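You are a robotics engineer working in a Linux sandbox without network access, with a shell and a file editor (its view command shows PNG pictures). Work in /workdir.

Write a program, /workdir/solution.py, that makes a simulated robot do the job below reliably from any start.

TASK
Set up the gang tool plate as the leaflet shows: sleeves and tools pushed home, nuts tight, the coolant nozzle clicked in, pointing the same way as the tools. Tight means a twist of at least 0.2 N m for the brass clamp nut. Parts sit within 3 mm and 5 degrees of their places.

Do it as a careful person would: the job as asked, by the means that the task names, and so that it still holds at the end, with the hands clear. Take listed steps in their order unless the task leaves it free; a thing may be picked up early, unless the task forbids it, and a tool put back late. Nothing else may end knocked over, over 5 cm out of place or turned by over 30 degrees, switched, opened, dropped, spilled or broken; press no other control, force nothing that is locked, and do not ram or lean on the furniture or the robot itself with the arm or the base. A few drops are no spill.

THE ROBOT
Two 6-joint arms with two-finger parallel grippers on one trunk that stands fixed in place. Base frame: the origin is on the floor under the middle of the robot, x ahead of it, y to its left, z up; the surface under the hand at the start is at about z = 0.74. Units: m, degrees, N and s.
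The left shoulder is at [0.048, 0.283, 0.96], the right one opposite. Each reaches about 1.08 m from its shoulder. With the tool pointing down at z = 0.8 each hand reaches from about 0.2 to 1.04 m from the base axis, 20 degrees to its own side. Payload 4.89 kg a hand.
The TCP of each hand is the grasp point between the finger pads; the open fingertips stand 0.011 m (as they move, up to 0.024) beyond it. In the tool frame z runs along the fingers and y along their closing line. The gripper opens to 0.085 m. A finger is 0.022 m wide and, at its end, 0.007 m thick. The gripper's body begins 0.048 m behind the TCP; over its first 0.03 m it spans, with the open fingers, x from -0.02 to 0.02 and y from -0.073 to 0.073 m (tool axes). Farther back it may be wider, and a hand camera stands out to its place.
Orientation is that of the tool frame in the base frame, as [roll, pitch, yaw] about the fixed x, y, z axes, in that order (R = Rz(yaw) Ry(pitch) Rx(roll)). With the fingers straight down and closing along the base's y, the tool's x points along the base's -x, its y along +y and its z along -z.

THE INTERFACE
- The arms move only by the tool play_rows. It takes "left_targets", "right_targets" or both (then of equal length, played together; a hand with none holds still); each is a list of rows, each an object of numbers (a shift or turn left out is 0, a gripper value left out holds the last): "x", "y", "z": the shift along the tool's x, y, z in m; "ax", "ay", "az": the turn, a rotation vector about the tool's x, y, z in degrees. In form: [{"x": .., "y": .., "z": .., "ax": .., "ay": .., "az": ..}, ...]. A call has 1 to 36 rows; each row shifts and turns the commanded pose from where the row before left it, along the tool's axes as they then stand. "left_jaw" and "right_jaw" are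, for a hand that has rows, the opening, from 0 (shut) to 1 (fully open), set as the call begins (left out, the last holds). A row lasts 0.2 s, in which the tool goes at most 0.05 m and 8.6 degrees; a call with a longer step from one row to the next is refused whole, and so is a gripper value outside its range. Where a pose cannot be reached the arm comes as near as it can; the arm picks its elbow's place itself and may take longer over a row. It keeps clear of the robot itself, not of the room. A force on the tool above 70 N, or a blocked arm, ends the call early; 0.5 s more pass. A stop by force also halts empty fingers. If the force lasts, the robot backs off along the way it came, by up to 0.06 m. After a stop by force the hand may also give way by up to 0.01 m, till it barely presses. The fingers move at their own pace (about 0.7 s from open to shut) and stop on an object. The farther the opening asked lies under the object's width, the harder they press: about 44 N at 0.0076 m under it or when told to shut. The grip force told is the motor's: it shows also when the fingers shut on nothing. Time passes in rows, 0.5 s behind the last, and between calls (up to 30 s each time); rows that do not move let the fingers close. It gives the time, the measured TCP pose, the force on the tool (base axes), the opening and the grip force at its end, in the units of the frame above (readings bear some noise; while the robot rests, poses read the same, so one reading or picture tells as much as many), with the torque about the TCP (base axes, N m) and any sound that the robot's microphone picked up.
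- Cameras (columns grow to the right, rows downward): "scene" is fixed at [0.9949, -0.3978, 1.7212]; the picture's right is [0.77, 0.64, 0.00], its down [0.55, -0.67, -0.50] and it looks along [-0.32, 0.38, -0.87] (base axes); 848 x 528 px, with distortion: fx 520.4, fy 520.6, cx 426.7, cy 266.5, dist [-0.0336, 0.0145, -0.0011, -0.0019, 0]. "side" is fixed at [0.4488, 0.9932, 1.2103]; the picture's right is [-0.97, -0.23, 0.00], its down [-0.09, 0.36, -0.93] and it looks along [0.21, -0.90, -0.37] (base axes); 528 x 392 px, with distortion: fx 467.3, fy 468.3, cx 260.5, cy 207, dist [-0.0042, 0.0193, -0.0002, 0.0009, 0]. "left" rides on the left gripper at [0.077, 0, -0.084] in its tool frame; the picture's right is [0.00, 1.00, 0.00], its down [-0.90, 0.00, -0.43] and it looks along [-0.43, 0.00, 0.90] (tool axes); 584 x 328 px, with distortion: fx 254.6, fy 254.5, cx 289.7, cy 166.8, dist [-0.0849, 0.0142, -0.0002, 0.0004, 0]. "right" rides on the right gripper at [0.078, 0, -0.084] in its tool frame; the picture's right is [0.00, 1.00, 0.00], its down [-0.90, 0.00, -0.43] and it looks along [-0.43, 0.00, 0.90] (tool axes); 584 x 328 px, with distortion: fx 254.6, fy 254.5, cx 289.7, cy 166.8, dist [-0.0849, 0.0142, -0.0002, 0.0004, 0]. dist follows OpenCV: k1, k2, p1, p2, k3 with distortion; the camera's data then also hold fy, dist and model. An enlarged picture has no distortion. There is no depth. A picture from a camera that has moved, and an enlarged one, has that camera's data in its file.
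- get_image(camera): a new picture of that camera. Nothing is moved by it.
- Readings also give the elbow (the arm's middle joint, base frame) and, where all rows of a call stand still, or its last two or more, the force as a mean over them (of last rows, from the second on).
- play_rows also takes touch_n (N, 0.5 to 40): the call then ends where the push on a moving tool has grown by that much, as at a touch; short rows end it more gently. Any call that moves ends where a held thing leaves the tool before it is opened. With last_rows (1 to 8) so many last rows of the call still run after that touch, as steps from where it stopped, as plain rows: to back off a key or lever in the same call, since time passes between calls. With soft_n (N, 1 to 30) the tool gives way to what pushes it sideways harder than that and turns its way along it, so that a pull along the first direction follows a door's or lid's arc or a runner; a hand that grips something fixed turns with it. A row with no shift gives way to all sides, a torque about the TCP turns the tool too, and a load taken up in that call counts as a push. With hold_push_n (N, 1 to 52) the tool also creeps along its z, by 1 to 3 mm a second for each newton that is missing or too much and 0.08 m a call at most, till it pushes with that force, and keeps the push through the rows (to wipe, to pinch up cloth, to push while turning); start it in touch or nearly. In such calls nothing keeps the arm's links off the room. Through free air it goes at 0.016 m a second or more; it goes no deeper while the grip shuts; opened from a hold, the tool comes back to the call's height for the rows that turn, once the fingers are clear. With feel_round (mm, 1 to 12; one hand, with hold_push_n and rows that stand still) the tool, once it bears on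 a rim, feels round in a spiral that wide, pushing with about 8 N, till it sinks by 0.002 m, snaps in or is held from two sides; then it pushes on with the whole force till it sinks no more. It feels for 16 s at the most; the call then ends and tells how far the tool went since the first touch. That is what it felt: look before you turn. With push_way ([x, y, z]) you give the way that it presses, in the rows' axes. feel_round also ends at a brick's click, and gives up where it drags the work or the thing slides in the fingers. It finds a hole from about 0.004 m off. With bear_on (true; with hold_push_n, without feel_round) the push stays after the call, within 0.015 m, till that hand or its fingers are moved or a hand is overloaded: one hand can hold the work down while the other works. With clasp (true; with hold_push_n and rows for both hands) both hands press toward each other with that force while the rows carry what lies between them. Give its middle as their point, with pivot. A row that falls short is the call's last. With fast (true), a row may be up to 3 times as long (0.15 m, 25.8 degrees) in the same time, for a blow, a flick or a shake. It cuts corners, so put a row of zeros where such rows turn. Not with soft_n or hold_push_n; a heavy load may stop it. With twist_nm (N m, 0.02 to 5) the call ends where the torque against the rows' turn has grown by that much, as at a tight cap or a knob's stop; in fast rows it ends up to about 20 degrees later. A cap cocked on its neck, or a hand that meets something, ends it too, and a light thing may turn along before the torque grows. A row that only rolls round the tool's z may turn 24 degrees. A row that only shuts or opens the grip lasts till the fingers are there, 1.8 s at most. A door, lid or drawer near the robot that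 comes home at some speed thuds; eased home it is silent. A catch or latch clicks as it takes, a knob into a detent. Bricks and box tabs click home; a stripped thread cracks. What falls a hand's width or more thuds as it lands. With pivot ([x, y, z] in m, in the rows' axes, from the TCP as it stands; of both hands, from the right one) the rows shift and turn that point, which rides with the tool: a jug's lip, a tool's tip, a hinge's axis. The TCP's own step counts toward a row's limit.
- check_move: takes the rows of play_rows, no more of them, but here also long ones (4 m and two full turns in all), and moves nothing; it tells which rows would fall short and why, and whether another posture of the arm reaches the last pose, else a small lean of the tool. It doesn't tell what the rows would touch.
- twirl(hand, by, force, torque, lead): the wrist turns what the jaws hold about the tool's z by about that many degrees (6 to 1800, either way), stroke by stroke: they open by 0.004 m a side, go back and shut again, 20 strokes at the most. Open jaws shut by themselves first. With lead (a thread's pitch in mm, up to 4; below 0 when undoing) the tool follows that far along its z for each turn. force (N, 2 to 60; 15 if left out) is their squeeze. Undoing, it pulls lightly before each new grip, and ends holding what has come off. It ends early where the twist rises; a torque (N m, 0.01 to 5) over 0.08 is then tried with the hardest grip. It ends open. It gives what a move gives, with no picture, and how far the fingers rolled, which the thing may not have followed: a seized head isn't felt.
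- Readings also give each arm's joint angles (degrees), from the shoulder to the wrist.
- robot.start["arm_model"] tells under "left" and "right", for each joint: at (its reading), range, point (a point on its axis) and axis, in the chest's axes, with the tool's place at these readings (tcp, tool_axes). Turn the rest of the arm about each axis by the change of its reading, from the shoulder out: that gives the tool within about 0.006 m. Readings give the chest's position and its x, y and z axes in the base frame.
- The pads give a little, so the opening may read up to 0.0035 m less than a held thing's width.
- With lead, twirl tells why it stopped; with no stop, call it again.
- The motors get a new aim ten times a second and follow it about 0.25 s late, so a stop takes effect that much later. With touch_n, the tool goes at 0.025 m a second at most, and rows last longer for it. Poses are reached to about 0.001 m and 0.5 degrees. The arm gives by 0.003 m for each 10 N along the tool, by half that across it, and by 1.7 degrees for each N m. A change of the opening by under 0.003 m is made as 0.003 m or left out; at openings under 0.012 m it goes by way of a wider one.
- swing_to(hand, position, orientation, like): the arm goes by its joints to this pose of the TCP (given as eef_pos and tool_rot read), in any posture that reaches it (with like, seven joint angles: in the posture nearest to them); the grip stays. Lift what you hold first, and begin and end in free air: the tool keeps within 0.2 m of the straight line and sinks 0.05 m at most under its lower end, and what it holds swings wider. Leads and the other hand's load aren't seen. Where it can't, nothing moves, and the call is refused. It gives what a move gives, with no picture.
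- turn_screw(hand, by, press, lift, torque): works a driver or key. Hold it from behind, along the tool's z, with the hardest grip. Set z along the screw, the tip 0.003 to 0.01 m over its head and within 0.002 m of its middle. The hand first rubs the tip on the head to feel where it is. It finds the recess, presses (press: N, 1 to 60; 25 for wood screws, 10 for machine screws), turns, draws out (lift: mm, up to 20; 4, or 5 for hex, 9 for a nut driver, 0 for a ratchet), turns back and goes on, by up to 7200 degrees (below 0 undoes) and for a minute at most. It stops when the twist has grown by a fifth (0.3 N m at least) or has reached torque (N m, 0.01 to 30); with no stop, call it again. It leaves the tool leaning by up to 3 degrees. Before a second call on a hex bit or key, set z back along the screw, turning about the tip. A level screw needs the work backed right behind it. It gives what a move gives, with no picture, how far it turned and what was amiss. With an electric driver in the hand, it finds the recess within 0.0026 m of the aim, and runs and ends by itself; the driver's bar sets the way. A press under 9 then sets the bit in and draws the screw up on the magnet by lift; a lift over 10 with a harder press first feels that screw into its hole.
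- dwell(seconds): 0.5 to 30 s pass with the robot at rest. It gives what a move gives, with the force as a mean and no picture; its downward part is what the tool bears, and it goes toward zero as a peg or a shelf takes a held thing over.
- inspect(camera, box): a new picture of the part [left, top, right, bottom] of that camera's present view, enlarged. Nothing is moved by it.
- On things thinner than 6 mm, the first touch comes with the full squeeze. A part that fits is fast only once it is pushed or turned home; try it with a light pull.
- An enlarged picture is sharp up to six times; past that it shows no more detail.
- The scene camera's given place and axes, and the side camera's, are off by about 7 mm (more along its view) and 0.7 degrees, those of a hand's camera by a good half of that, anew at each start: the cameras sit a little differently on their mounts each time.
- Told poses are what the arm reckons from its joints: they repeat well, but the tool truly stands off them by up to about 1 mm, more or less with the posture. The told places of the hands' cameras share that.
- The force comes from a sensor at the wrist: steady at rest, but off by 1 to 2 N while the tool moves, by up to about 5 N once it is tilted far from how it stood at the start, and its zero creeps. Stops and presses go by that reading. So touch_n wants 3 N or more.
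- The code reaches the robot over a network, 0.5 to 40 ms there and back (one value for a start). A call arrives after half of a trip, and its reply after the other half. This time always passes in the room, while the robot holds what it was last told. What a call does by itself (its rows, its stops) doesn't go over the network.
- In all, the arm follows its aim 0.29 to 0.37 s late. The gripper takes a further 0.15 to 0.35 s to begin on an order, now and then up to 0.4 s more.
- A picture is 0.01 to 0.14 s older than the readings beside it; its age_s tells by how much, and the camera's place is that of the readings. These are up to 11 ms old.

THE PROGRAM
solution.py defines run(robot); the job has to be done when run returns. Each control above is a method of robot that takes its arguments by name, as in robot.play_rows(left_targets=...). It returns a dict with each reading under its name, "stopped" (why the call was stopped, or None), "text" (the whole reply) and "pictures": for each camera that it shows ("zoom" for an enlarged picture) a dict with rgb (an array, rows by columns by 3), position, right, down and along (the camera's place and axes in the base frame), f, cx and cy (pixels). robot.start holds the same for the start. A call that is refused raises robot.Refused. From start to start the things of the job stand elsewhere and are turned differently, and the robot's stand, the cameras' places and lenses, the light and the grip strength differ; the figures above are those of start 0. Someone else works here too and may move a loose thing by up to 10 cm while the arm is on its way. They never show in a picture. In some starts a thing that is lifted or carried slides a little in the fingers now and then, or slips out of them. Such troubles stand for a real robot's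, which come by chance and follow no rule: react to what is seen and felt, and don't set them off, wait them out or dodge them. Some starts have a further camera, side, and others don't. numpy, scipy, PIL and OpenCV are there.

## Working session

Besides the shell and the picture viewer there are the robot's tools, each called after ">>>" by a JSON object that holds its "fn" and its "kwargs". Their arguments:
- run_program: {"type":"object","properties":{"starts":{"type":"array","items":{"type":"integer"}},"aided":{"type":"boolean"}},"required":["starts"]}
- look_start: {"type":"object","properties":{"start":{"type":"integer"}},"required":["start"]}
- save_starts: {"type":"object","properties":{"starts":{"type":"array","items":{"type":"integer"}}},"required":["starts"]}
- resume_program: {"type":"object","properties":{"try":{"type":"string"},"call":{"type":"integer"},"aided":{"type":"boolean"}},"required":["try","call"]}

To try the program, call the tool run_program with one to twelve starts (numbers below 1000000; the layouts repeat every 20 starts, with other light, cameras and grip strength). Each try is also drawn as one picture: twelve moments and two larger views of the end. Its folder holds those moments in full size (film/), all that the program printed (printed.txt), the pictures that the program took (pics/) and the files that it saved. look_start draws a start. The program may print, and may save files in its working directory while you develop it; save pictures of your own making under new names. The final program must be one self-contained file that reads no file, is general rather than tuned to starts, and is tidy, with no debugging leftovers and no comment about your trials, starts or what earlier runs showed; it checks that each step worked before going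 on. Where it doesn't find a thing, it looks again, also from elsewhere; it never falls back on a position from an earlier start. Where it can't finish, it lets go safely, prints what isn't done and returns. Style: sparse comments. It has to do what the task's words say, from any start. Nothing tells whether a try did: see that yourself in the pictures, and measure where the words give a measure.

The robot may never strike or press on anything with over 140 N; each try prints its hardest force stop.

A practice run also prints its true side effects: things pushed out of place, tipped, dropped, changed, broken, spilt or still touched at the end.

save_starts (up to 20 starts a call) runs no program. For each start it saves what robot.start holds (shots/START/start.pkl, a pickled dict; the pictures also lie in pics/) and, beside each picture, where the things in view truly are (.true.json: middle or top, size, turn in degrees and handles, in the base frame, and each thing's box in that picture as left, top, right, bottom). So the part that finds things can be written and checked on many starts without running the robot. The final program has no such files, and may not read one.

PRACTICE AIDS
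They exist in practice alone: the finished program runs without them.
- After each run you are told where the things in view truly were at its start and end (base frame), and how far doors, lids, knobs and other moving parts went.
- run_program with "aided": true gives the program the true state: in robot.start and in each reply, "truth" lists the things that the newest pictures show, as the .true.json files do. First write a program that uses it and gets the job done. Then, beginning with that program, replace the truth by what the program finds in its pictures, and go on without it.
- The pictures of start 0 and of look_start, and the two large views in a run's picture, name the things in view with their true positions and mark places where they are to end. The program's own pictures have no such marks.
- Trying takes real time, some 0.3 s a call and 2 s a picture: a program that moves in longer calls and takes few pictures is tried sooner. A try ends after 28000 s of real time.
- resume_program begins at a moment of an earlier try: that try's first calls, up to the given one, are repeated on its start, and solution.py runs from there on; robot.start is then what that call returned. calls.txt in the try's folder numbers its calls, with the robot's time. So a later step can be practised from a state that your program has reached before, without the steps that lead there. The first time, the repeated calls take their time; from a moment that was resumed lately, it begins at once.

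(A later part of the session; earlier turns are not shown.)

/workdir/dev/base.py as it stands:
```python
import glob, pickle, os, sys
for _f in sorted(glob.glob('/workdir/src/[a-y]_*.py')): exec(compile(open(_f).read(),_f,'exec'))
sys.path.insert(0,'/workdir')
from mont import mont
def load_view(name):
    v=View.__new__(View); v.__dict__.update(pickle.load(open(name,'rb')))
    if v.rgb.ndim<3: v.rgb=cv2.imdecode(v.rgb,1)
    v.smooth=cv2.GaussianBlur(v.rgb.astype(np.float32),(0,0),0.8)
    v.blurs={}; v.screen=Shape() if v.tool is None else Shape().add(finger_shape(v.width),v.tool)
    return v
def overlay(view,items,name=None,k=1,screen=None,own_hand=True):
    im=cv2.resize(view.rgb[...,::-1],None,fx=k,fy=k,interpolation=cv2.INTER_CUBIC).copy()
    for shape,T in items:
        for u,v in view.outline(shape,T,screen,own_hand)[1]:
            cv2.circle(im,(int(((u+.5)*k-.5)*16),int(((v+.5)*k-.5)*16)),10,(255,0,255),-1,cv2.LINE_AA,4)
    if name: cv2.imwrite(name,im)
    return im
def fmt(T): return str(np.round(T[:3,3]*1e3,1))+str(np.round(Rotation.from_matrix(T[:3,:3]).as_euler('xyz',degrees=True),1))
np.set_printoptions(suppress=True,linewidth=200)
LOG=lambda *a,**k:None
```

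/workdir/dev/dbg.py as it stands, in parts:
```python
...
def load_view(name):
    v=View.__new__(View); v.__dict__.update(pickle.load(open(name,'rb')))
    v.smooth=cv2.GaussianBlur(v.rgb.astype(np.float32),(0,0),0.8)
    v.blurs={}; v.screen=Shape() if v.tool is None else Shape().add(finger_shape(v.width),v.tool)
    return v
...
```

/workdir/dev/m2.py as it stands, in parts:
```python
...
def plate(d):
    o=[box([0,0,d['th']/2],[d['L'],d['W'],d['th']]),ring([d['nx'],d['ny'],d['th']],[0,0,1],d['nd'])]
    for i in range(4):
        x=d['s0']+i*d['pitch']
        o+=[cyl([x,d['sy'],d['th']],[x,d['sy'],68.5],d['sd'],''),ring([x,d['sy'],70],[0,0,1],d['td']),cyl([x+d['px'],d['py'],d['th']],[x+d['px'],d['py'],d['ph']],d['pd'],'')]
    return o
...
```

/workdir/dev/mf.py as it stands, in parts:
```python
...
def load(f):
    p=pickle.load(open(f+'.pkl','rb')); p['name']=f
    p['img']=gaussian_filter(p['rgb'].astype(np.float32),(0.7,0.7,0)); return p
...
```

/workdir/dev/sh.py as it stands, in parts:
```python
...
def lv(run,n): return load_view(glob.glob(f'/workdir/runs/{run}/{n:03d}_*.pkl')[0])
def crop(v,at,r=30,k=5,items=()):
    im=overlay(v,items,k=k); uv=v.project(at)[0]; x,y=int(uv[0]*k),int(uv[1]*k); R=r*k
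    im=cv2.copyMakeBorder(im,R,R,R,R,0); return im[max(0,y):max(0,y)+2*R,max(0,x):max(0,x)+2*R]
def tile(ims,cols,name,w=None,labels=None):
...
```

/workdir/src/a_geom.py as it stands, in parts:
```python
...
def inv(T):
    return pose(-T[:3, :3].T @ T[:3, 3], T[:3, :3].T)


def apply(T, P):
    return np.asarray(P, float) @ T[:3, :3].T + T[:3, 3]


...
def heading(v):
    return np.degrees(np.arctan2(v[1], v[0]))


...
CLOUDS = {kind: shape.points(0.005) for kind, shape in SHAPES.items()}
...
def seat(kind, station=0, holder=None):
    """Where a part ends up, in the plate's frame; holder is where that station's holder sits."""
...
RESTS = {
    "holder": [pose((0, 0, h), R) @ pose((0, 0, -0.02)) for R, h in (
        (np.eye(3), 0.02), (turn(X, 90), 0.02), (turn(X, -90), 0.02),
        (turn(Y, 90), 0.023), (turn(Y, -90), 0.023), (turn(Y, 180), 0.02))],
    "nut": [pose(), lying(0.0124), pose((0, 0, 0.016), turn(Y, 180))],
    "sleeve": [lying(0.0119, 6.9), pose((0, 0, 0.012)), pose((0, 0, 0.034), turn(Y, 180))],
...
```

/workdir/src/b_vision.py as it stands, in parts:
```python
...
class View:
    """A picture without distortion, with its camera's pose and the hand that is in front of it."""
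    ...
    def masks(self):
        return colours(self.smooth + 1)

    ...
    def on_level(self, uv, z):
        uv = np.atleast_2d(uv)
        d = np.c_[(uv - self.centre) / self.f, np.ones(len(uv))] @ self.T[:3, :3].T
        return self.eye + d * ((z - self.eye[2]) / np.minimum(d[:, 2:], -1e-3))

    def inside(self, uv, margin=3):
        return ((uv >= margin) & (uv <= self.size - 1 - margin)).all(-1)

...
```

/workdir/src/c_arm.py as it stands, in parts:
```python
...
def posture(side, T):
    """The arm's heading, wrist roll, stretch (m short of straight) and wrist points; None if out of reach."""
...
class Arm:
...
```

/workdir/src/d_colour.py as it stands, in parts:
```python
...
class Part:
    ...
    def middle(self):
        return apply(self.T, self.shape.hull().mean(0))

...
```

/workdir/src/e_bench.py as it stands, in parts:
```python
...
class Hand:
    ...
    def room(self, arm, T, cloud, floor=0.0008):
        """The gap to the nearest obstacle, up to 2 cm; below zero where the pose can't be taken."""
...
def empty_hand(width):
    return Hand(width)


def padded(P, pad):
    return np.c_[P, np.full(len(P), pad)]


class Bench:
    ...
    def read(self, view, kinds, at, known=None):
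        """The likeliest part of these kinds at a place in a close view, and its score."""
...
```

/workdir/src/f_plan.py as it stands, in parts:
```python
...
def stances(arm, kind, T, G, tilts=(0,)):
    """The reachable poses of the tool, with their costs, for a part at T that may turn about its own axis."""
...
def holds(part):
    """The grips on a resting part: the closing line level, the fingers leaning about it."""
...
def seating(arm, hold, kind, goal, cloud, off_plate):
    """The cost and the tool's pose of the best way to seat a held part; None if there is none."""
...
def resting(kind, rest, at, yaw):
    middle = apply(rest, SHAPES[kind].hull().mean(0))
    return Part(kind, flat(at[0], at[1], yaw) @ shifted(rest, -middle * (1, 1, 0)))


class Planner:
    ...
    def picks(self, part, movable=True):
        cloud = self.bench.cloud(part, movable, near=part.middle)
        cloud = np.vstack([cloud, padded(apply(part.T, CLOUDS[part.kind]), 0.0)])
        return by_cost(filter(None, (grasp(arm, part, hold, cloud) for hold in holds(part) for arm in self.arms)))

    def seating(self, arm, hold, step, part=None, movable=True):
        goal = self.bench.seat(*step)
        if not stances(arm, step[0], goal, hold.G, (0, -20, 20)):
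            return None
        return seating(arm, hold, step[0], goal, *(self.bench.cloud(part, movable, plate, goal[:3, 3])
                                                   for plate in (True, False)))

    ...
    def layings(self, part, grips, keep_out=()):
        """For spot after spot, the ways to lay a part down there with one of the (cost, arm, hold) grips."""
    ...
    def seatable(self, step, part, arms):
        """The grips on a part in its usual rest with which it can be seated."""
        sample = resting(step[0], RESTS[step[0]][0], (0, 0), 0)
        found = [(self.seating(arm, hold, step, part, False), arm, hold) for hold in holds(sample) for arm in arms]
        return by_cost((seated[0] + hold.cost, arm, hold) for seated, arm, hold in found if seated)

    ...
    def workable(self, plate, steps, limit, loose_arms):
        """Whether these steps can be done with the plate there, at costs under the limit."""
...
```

```bash
cd /workdir && cat > dev/st.py <<'E'
exec(open('/workdir/dev/sh.py').read())
def state(name):
    S=pickle.load(open('/workdir/runs/'+name,'rb')); b=Bench(); b.__dict__.update(S['bench']); b.loose=[Part(*p) for p in b.loose]
    arms=[]
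    for n,m in zip(('left','right'),S['aim']):
        a=Arm.__new__(Arm); a.name=n; a.side=1 if n=='left' else -1; a.aim=m; a.kind=a.hold=None; arms.append(a)
    return b,Planner(b,arms),arms
E
cat > dev/w5.py <<'E'
exec(open('/workdir/dev/st.py').read())
b,pl,arms=state('017_start34/state_756.pkl')
part=b.loose[0]; step=('nozzle',0); print([(p.kind,fmt(p.T)) for p in b.loose])
print('picks',[(p.arm.name[0],round(p.hold.cost,2)) for p in pl.picks(part)][:40])
print('seatable',[(round(c,2),a.name,fmt(h.G)) for c,a,h in pl.seatable(step,part,arms)])
print(pl.workable(b.plate,[step],9,arms))
for k,T in b.mounted.items():
    if k[0] in('holder','nut'): print(k,fmt(inv(seat(*k))@T))
m=b.mounted; b.mounted={}
for c,a,h in pl.seatable(step,part,arms):
    T=b.seat(*step)@inv(h.G); print(round(c,2),a.name,fmt(h.G),fmt(inv(b.plate)@T),[(k,round(empty_hand(0.028).room(a,T,padded(apply(b.plate@M,CLOUDS[k[0]]),0))*1e3,1)) for k,M in m.items() if k[1]==3])
for f in ('017_start25/state_463.pkl',sorted(glob.glob('runs/017_start25/state_*'))[-2][5:]):
  try:
    b,pl,arms=state(f); print([fmt(inv(seat(*k))@T) for k,T in b.mounted.items() if k[0]=='holder'])
  except Exception as e: print(e)
E
python dev/w5.py; ls runs/017_start25/state*| tr '\n' ' ' | sed 's/runs.017_start25.//g'
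```

```text
[('nozzle', '[656.5 143.4 749.5][ 89.    7.2 168.7]')]
picks [('r', np.float64(0.0)), ('l', np.float64(0.0)), ('r', np.float64(0.18)), ('r', np.float64(0.18)), ('l', np.float64(0.18)), ('l', np.float64(0.18)), ('r', np.float64(0.38)), ('r', np.float64(0.38)), ('l', np.float64(0.38)), ('l', np.float64(0.38)), ('l', np.float64(0.6)), ('r', np.float64(0.6)), ('r', np.float64(0.75)), ('l', np.float64(0.75)), ('l', np.float64(0.77)), ('l', np.float64(0.75)), ('l', np.float64(0.77)), ('r', np.float64(0.77)), ('r', np.float64(0.77)), ('l', np.float64(0.98)), ('l', np.float64(0.98)), ('r', np.float64(0.98)), ('r', np.float64(1.12)), ('r', np.float64(0.98)), ('l', np.float64(1.12)), ('l', np.float64(1.12)), ('l', np.float64(1.3)), ('l', np.float64(1.35)), ('l', np.float64(1.35)), ('l', np.float64(1.45)), ('r', np.float64(1.35)), ('l', np.float64(1.72)), ('l', np.float64(1.72)), ('r', np.float64(1.72)), ('l', np.float64(1.9)), ('l', np.float64(2.05))]
seatable [(np.float64(2.06), 'right', '[-6.1  0.  33.6][-148.3   -4.2  -83.2]')]
True
('holder', 0) [-0.  -0.4 -0.7][0.  0.  0.5]
('holder', 1) [-0.   0.  -0.2][ 0.   0.  -0.6]
('holder', 2) [ 0.1  0.  -0.4][ 0.   0.  -0.4]
('holder', 3) [ 0.2 -0.2 -1. ][ 0.   0.  -1.4]
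('nut', 0) [-0.  -0.1 -1.2][0.1 0.1 0. ]
('nut', 1) [ 0.  -0.1  0.5][ 0. -0. -0.]
('nut', 2) [ 0.1 -0.   0.2][-0.  0. -0.]
('nut', 3) [0.1 0.1 0.4][-0.1 -0.   0. ]
2.06 right [-6.1  0.  33.6][-148.3   -4.2  -83.2] [147.5  13.8  47.7][-180.  -32. -172.] [(('holder', 3), np.float64(20.0)), (('sleeve', 3), np.float64(20.0)), (('green', 3), np.float64(20.0)), (('nut', 3), np.float64(20.0))]
[Errno 2] No such file or directory: '/workdir/runs/017_start25/state_463.pkl'
[]
state_106.pkl state_135.pkl state_165.pkl state_191.pkl state_240.pkl state_270.pkl state_298.pkl state_329.pkl state_357.pkl state_386.pkl state_425.pkl state_460.pkl state_502.pkl state_509.pkl state_563.pkl state_604.pkl state_61.pkl state_611.pkl state_664.pkl state_697.pkl state_743.pkl state_78.pkl state_803.pkl 
```

```bash
cd /workdir && cat > dev/w5.py <<'E'
exec(open('/workdir/dev/st.py').read())
b,pl,arms=state('017_start34/state_756.pkl')
part=b.loose[0]; step=('nozzle',0)
follow=pl.seatable(step,part,arms); picks=pl.picks(part)
for i,(options,cloud) in enumerate(pl.layings(part,[(p.cost,p.arm,p.hold,p) for p in picks])):
    print(options[0][2].part.middle.round(2),[(round(heading(l.part.T[:3,2])),len(stances(arms[1],'nozzle',l.part.T,follow[0][2].G)),round(empty_hand(.026).room(arms[1],l.part.T@inv(follow[0][2].G),cloud),4)) for c,g,l in options if c<3])
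    if i>0:break
T=options[0][2].part.T@inv(follow[0][2].G); h=empty_hand(.026); print(apply(T,h.ends)[:,2].min(),apply(T,h.body)[:,2].min(), fmt(T))
for h in holds(resting('nozzle',RESTS['nozzle'][0],(0,0),0)):
    T=b.seat(*step)@inv(h.G)
    if T[2,2]<-.45: print(round(h.cost,2),fmt(inv(b.plate)@T),[ (None if posture(a.side,T) is None else np.round(posture(a.side,T)[1:3],2), pl.seating(a,h,step) is not None) for a in arms])
b,pl,arms=state('017_start25/state_460.pkl'); print([fmt(inv(seat(*k))@T) for k,T in b.mounted.items() if k[0]=='holder'])
E
python dev/w5.py | sed 's/np.float64//g'
```

```text
[0.65 0.2  0.75] [(60, 0, -1.0), (90, 0, -1.0), (30, 0, -1.0), (120, 0, -1.0), (0, 0, -1.0), (150, 1, -1.0), (-30, 0, -1.0), (180, 1, -1.0), (-60, 1, -1.0), (-150, 1, -1.0), (-90, 1, -1.0), (-120, 1, -1.0)]
[0.7  0.15 0.75] [(60, 0, -1.0), (90, 0, -1.0), (30, 0, -1.0), (120, 0, -1.0), (0, 0, -1.0), (150, 1, -1.0), (-30, 0, -1.0), (180, 1, -1.0), (-60, 1, -1.0), (-150, 1, -1.0), (-90, 1, -1.0), (-120, 1, -1.0)]
0.7416668563871832 0.7185508926458449 [696.7 131.6 762.7][180.  58.  60.]
0.75 [151.2  14.3  41.7][180.  60.   8.] [(None, False), (None, False)]
1.12 [149.9  14.1  45.2][180.  45.   8.] [(None, False), (None, False)]
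1.3 [148.8  13.9  46.7][180.  38.   8.] [(None, False), (None, False)]
1.35 [151.2  14.3  41.7][-180.  -60. -172.] [(None, False), (None, False)]
1.45 [147.5  13.8  47.7][180.  32.   8.] [(None, False), (None, False)]
1.72 [149.9  14.1  45.2][-180.  -45. -172.] [(None, False), (array([-7.12,  0.01]), False)]
1.9 [148.8  13.9  46.7][-180.  -38. -172.] [(None, False), (array([-8.15,  0.04]), False)]
2.05 [147.5  13.8  47.7][-180.  -32. -172.] [(None, False), (array([-8.99,  0.06]), True)]
['[-0.  -0.4 -1.4][ 0.   0.  -0.1]', '[ 0.1 -0.1 -1.6][ 0.   0.  -0.6]', '[ 0.  -0.1 -1.3][0. 0. 0.]', '[-0.1 -0.1 -1.6][ 0.   0.  -0.6]']
```

```bash
cd /workdir && cat > dev/w6.py <<'E'
exec(open('/workdir/dev/sh.py').read())
for st in (20,22,24,25,28,32,34,37):
    G=[]
    for f in sorted(glob.glob(f'runs/017_start{st}/[0-9]*.pkl'))[::2]:
        v=load_view(f); rgb=v.smooth+1; r=rgb/rgb[...,1:2]; g=(r[...,0]<.94)&(r[...,0]>.68)&(abs(r[...,2]-.9)<.1)&(rgb[...,1]>25)
        G.append((int(np.median(rgb[g][:,1])) if g.mean()>.03 else -1,f.split('/')[-1][:3]))
    G.sort(); print(st,G[:5],G[len(G)//2][0],G[-1][0])
ims=[]
for st,n in ((22,107),(22,15),(22,110),(20,1)):
    v=lv(f'017_start{st}',n); ims.append(v.rgb[...,::-1] if n in(15,1) else np.clip(v.rgb[...,::-1]*2.8,0,255).astype(np.uint8))
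tile(ims,2,'v/a.png',w=1100)
E
python dev/w6.py
```

```text
20 [(85, '103'), (90, '095'), (98, '087'), (100, '083'), (101, '085')] 131 158
22 [(34, '113'), (35, '105'), (39, '111'), (41, '103'), (43, '043')] 98 119
24 [(90, '103'), (91, '031'), (92, '035'), (94, '119'), (95, '111')] 114 163
25 [(-1, '131'), (83, '087'), (84, '035'), (85, '155'), (86, '079')] 111 135
28 [(79, '085'), (82, '101'), (83, '077'), (84, '093'), (90, '047')] 113 137
32 [(86, '035'), (87, '119'), (87, '171'), (87, '175'), (91, '077')] 110 146
34 [(75, '099'), (78, '101'), (79, '081'), (83, '103'), (88, '089')] 119 152
37 [(68, '007'), (75, '067'), (78, '115'), (78, '217'), (79, '091')] 96 132
```

View /workdir/v/a.png

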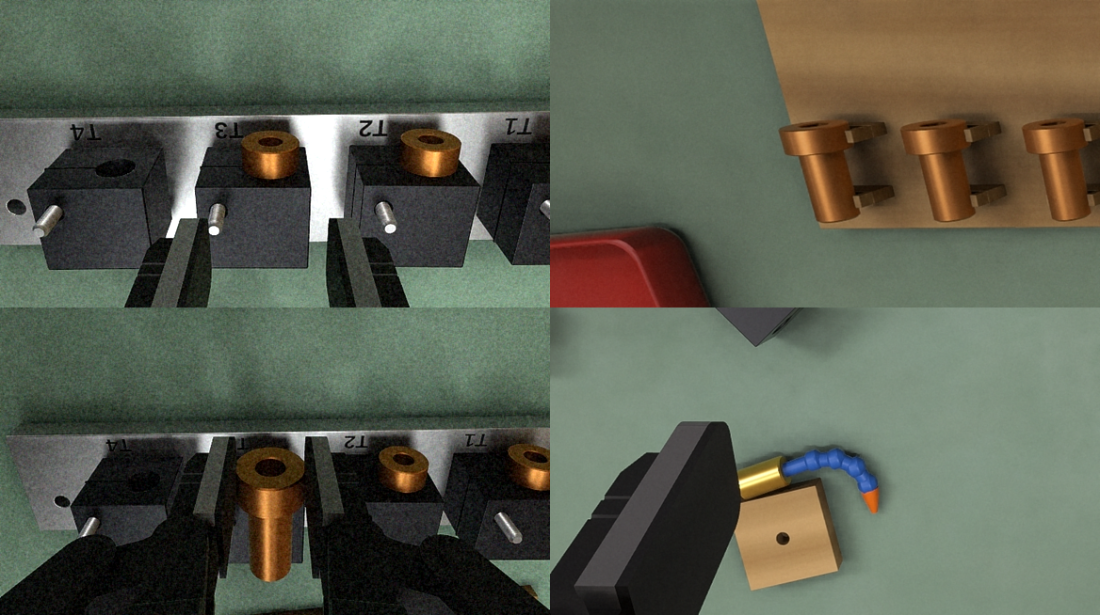

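```bash
cd /workdir && ls shots | tr '\n' ' '; cat > dev/w7.py <<'E'
exec(open('/workdir/dev/sh.py').read())
ims=[];lab=[]
for st in range(20):
    S=pickle.load(open(f'shots/{st}/start.pkl','rb')); best=None
    for cam in ('left','scene'):
        v=View(S['pictures'][cam]); m=v.masks['blue']
        n,l,s,c=cv2.connectedComponentsWithStats(m.astype(np.uint8))
        for k in range(1,n):
            at=v.on_level(c[k],.75)[0]
            if 0<at[1]<.7 and .35<at[0]<1.05 and 12<s[k,4]<900 and v.inside(c[k],30) and (best is None or s[k,4]>best[0]): best=(s[k,4],v,at)
        if best: break
    if best:
        v,at=best[1:]; r=int(.085*v.f/((at-v.eye)@v.T[:3,2])); ims.append(cv2.resize(crop(v,at,r,2),(190,190))); lab.append(st)
tile(ims,7,'v/a.png',labels=lab)
E
python dev/w7.py
```

```text
0 1 10 11 12 13 14 15 16 17 18 19 2 3 4 5 6 7 8 9 
```

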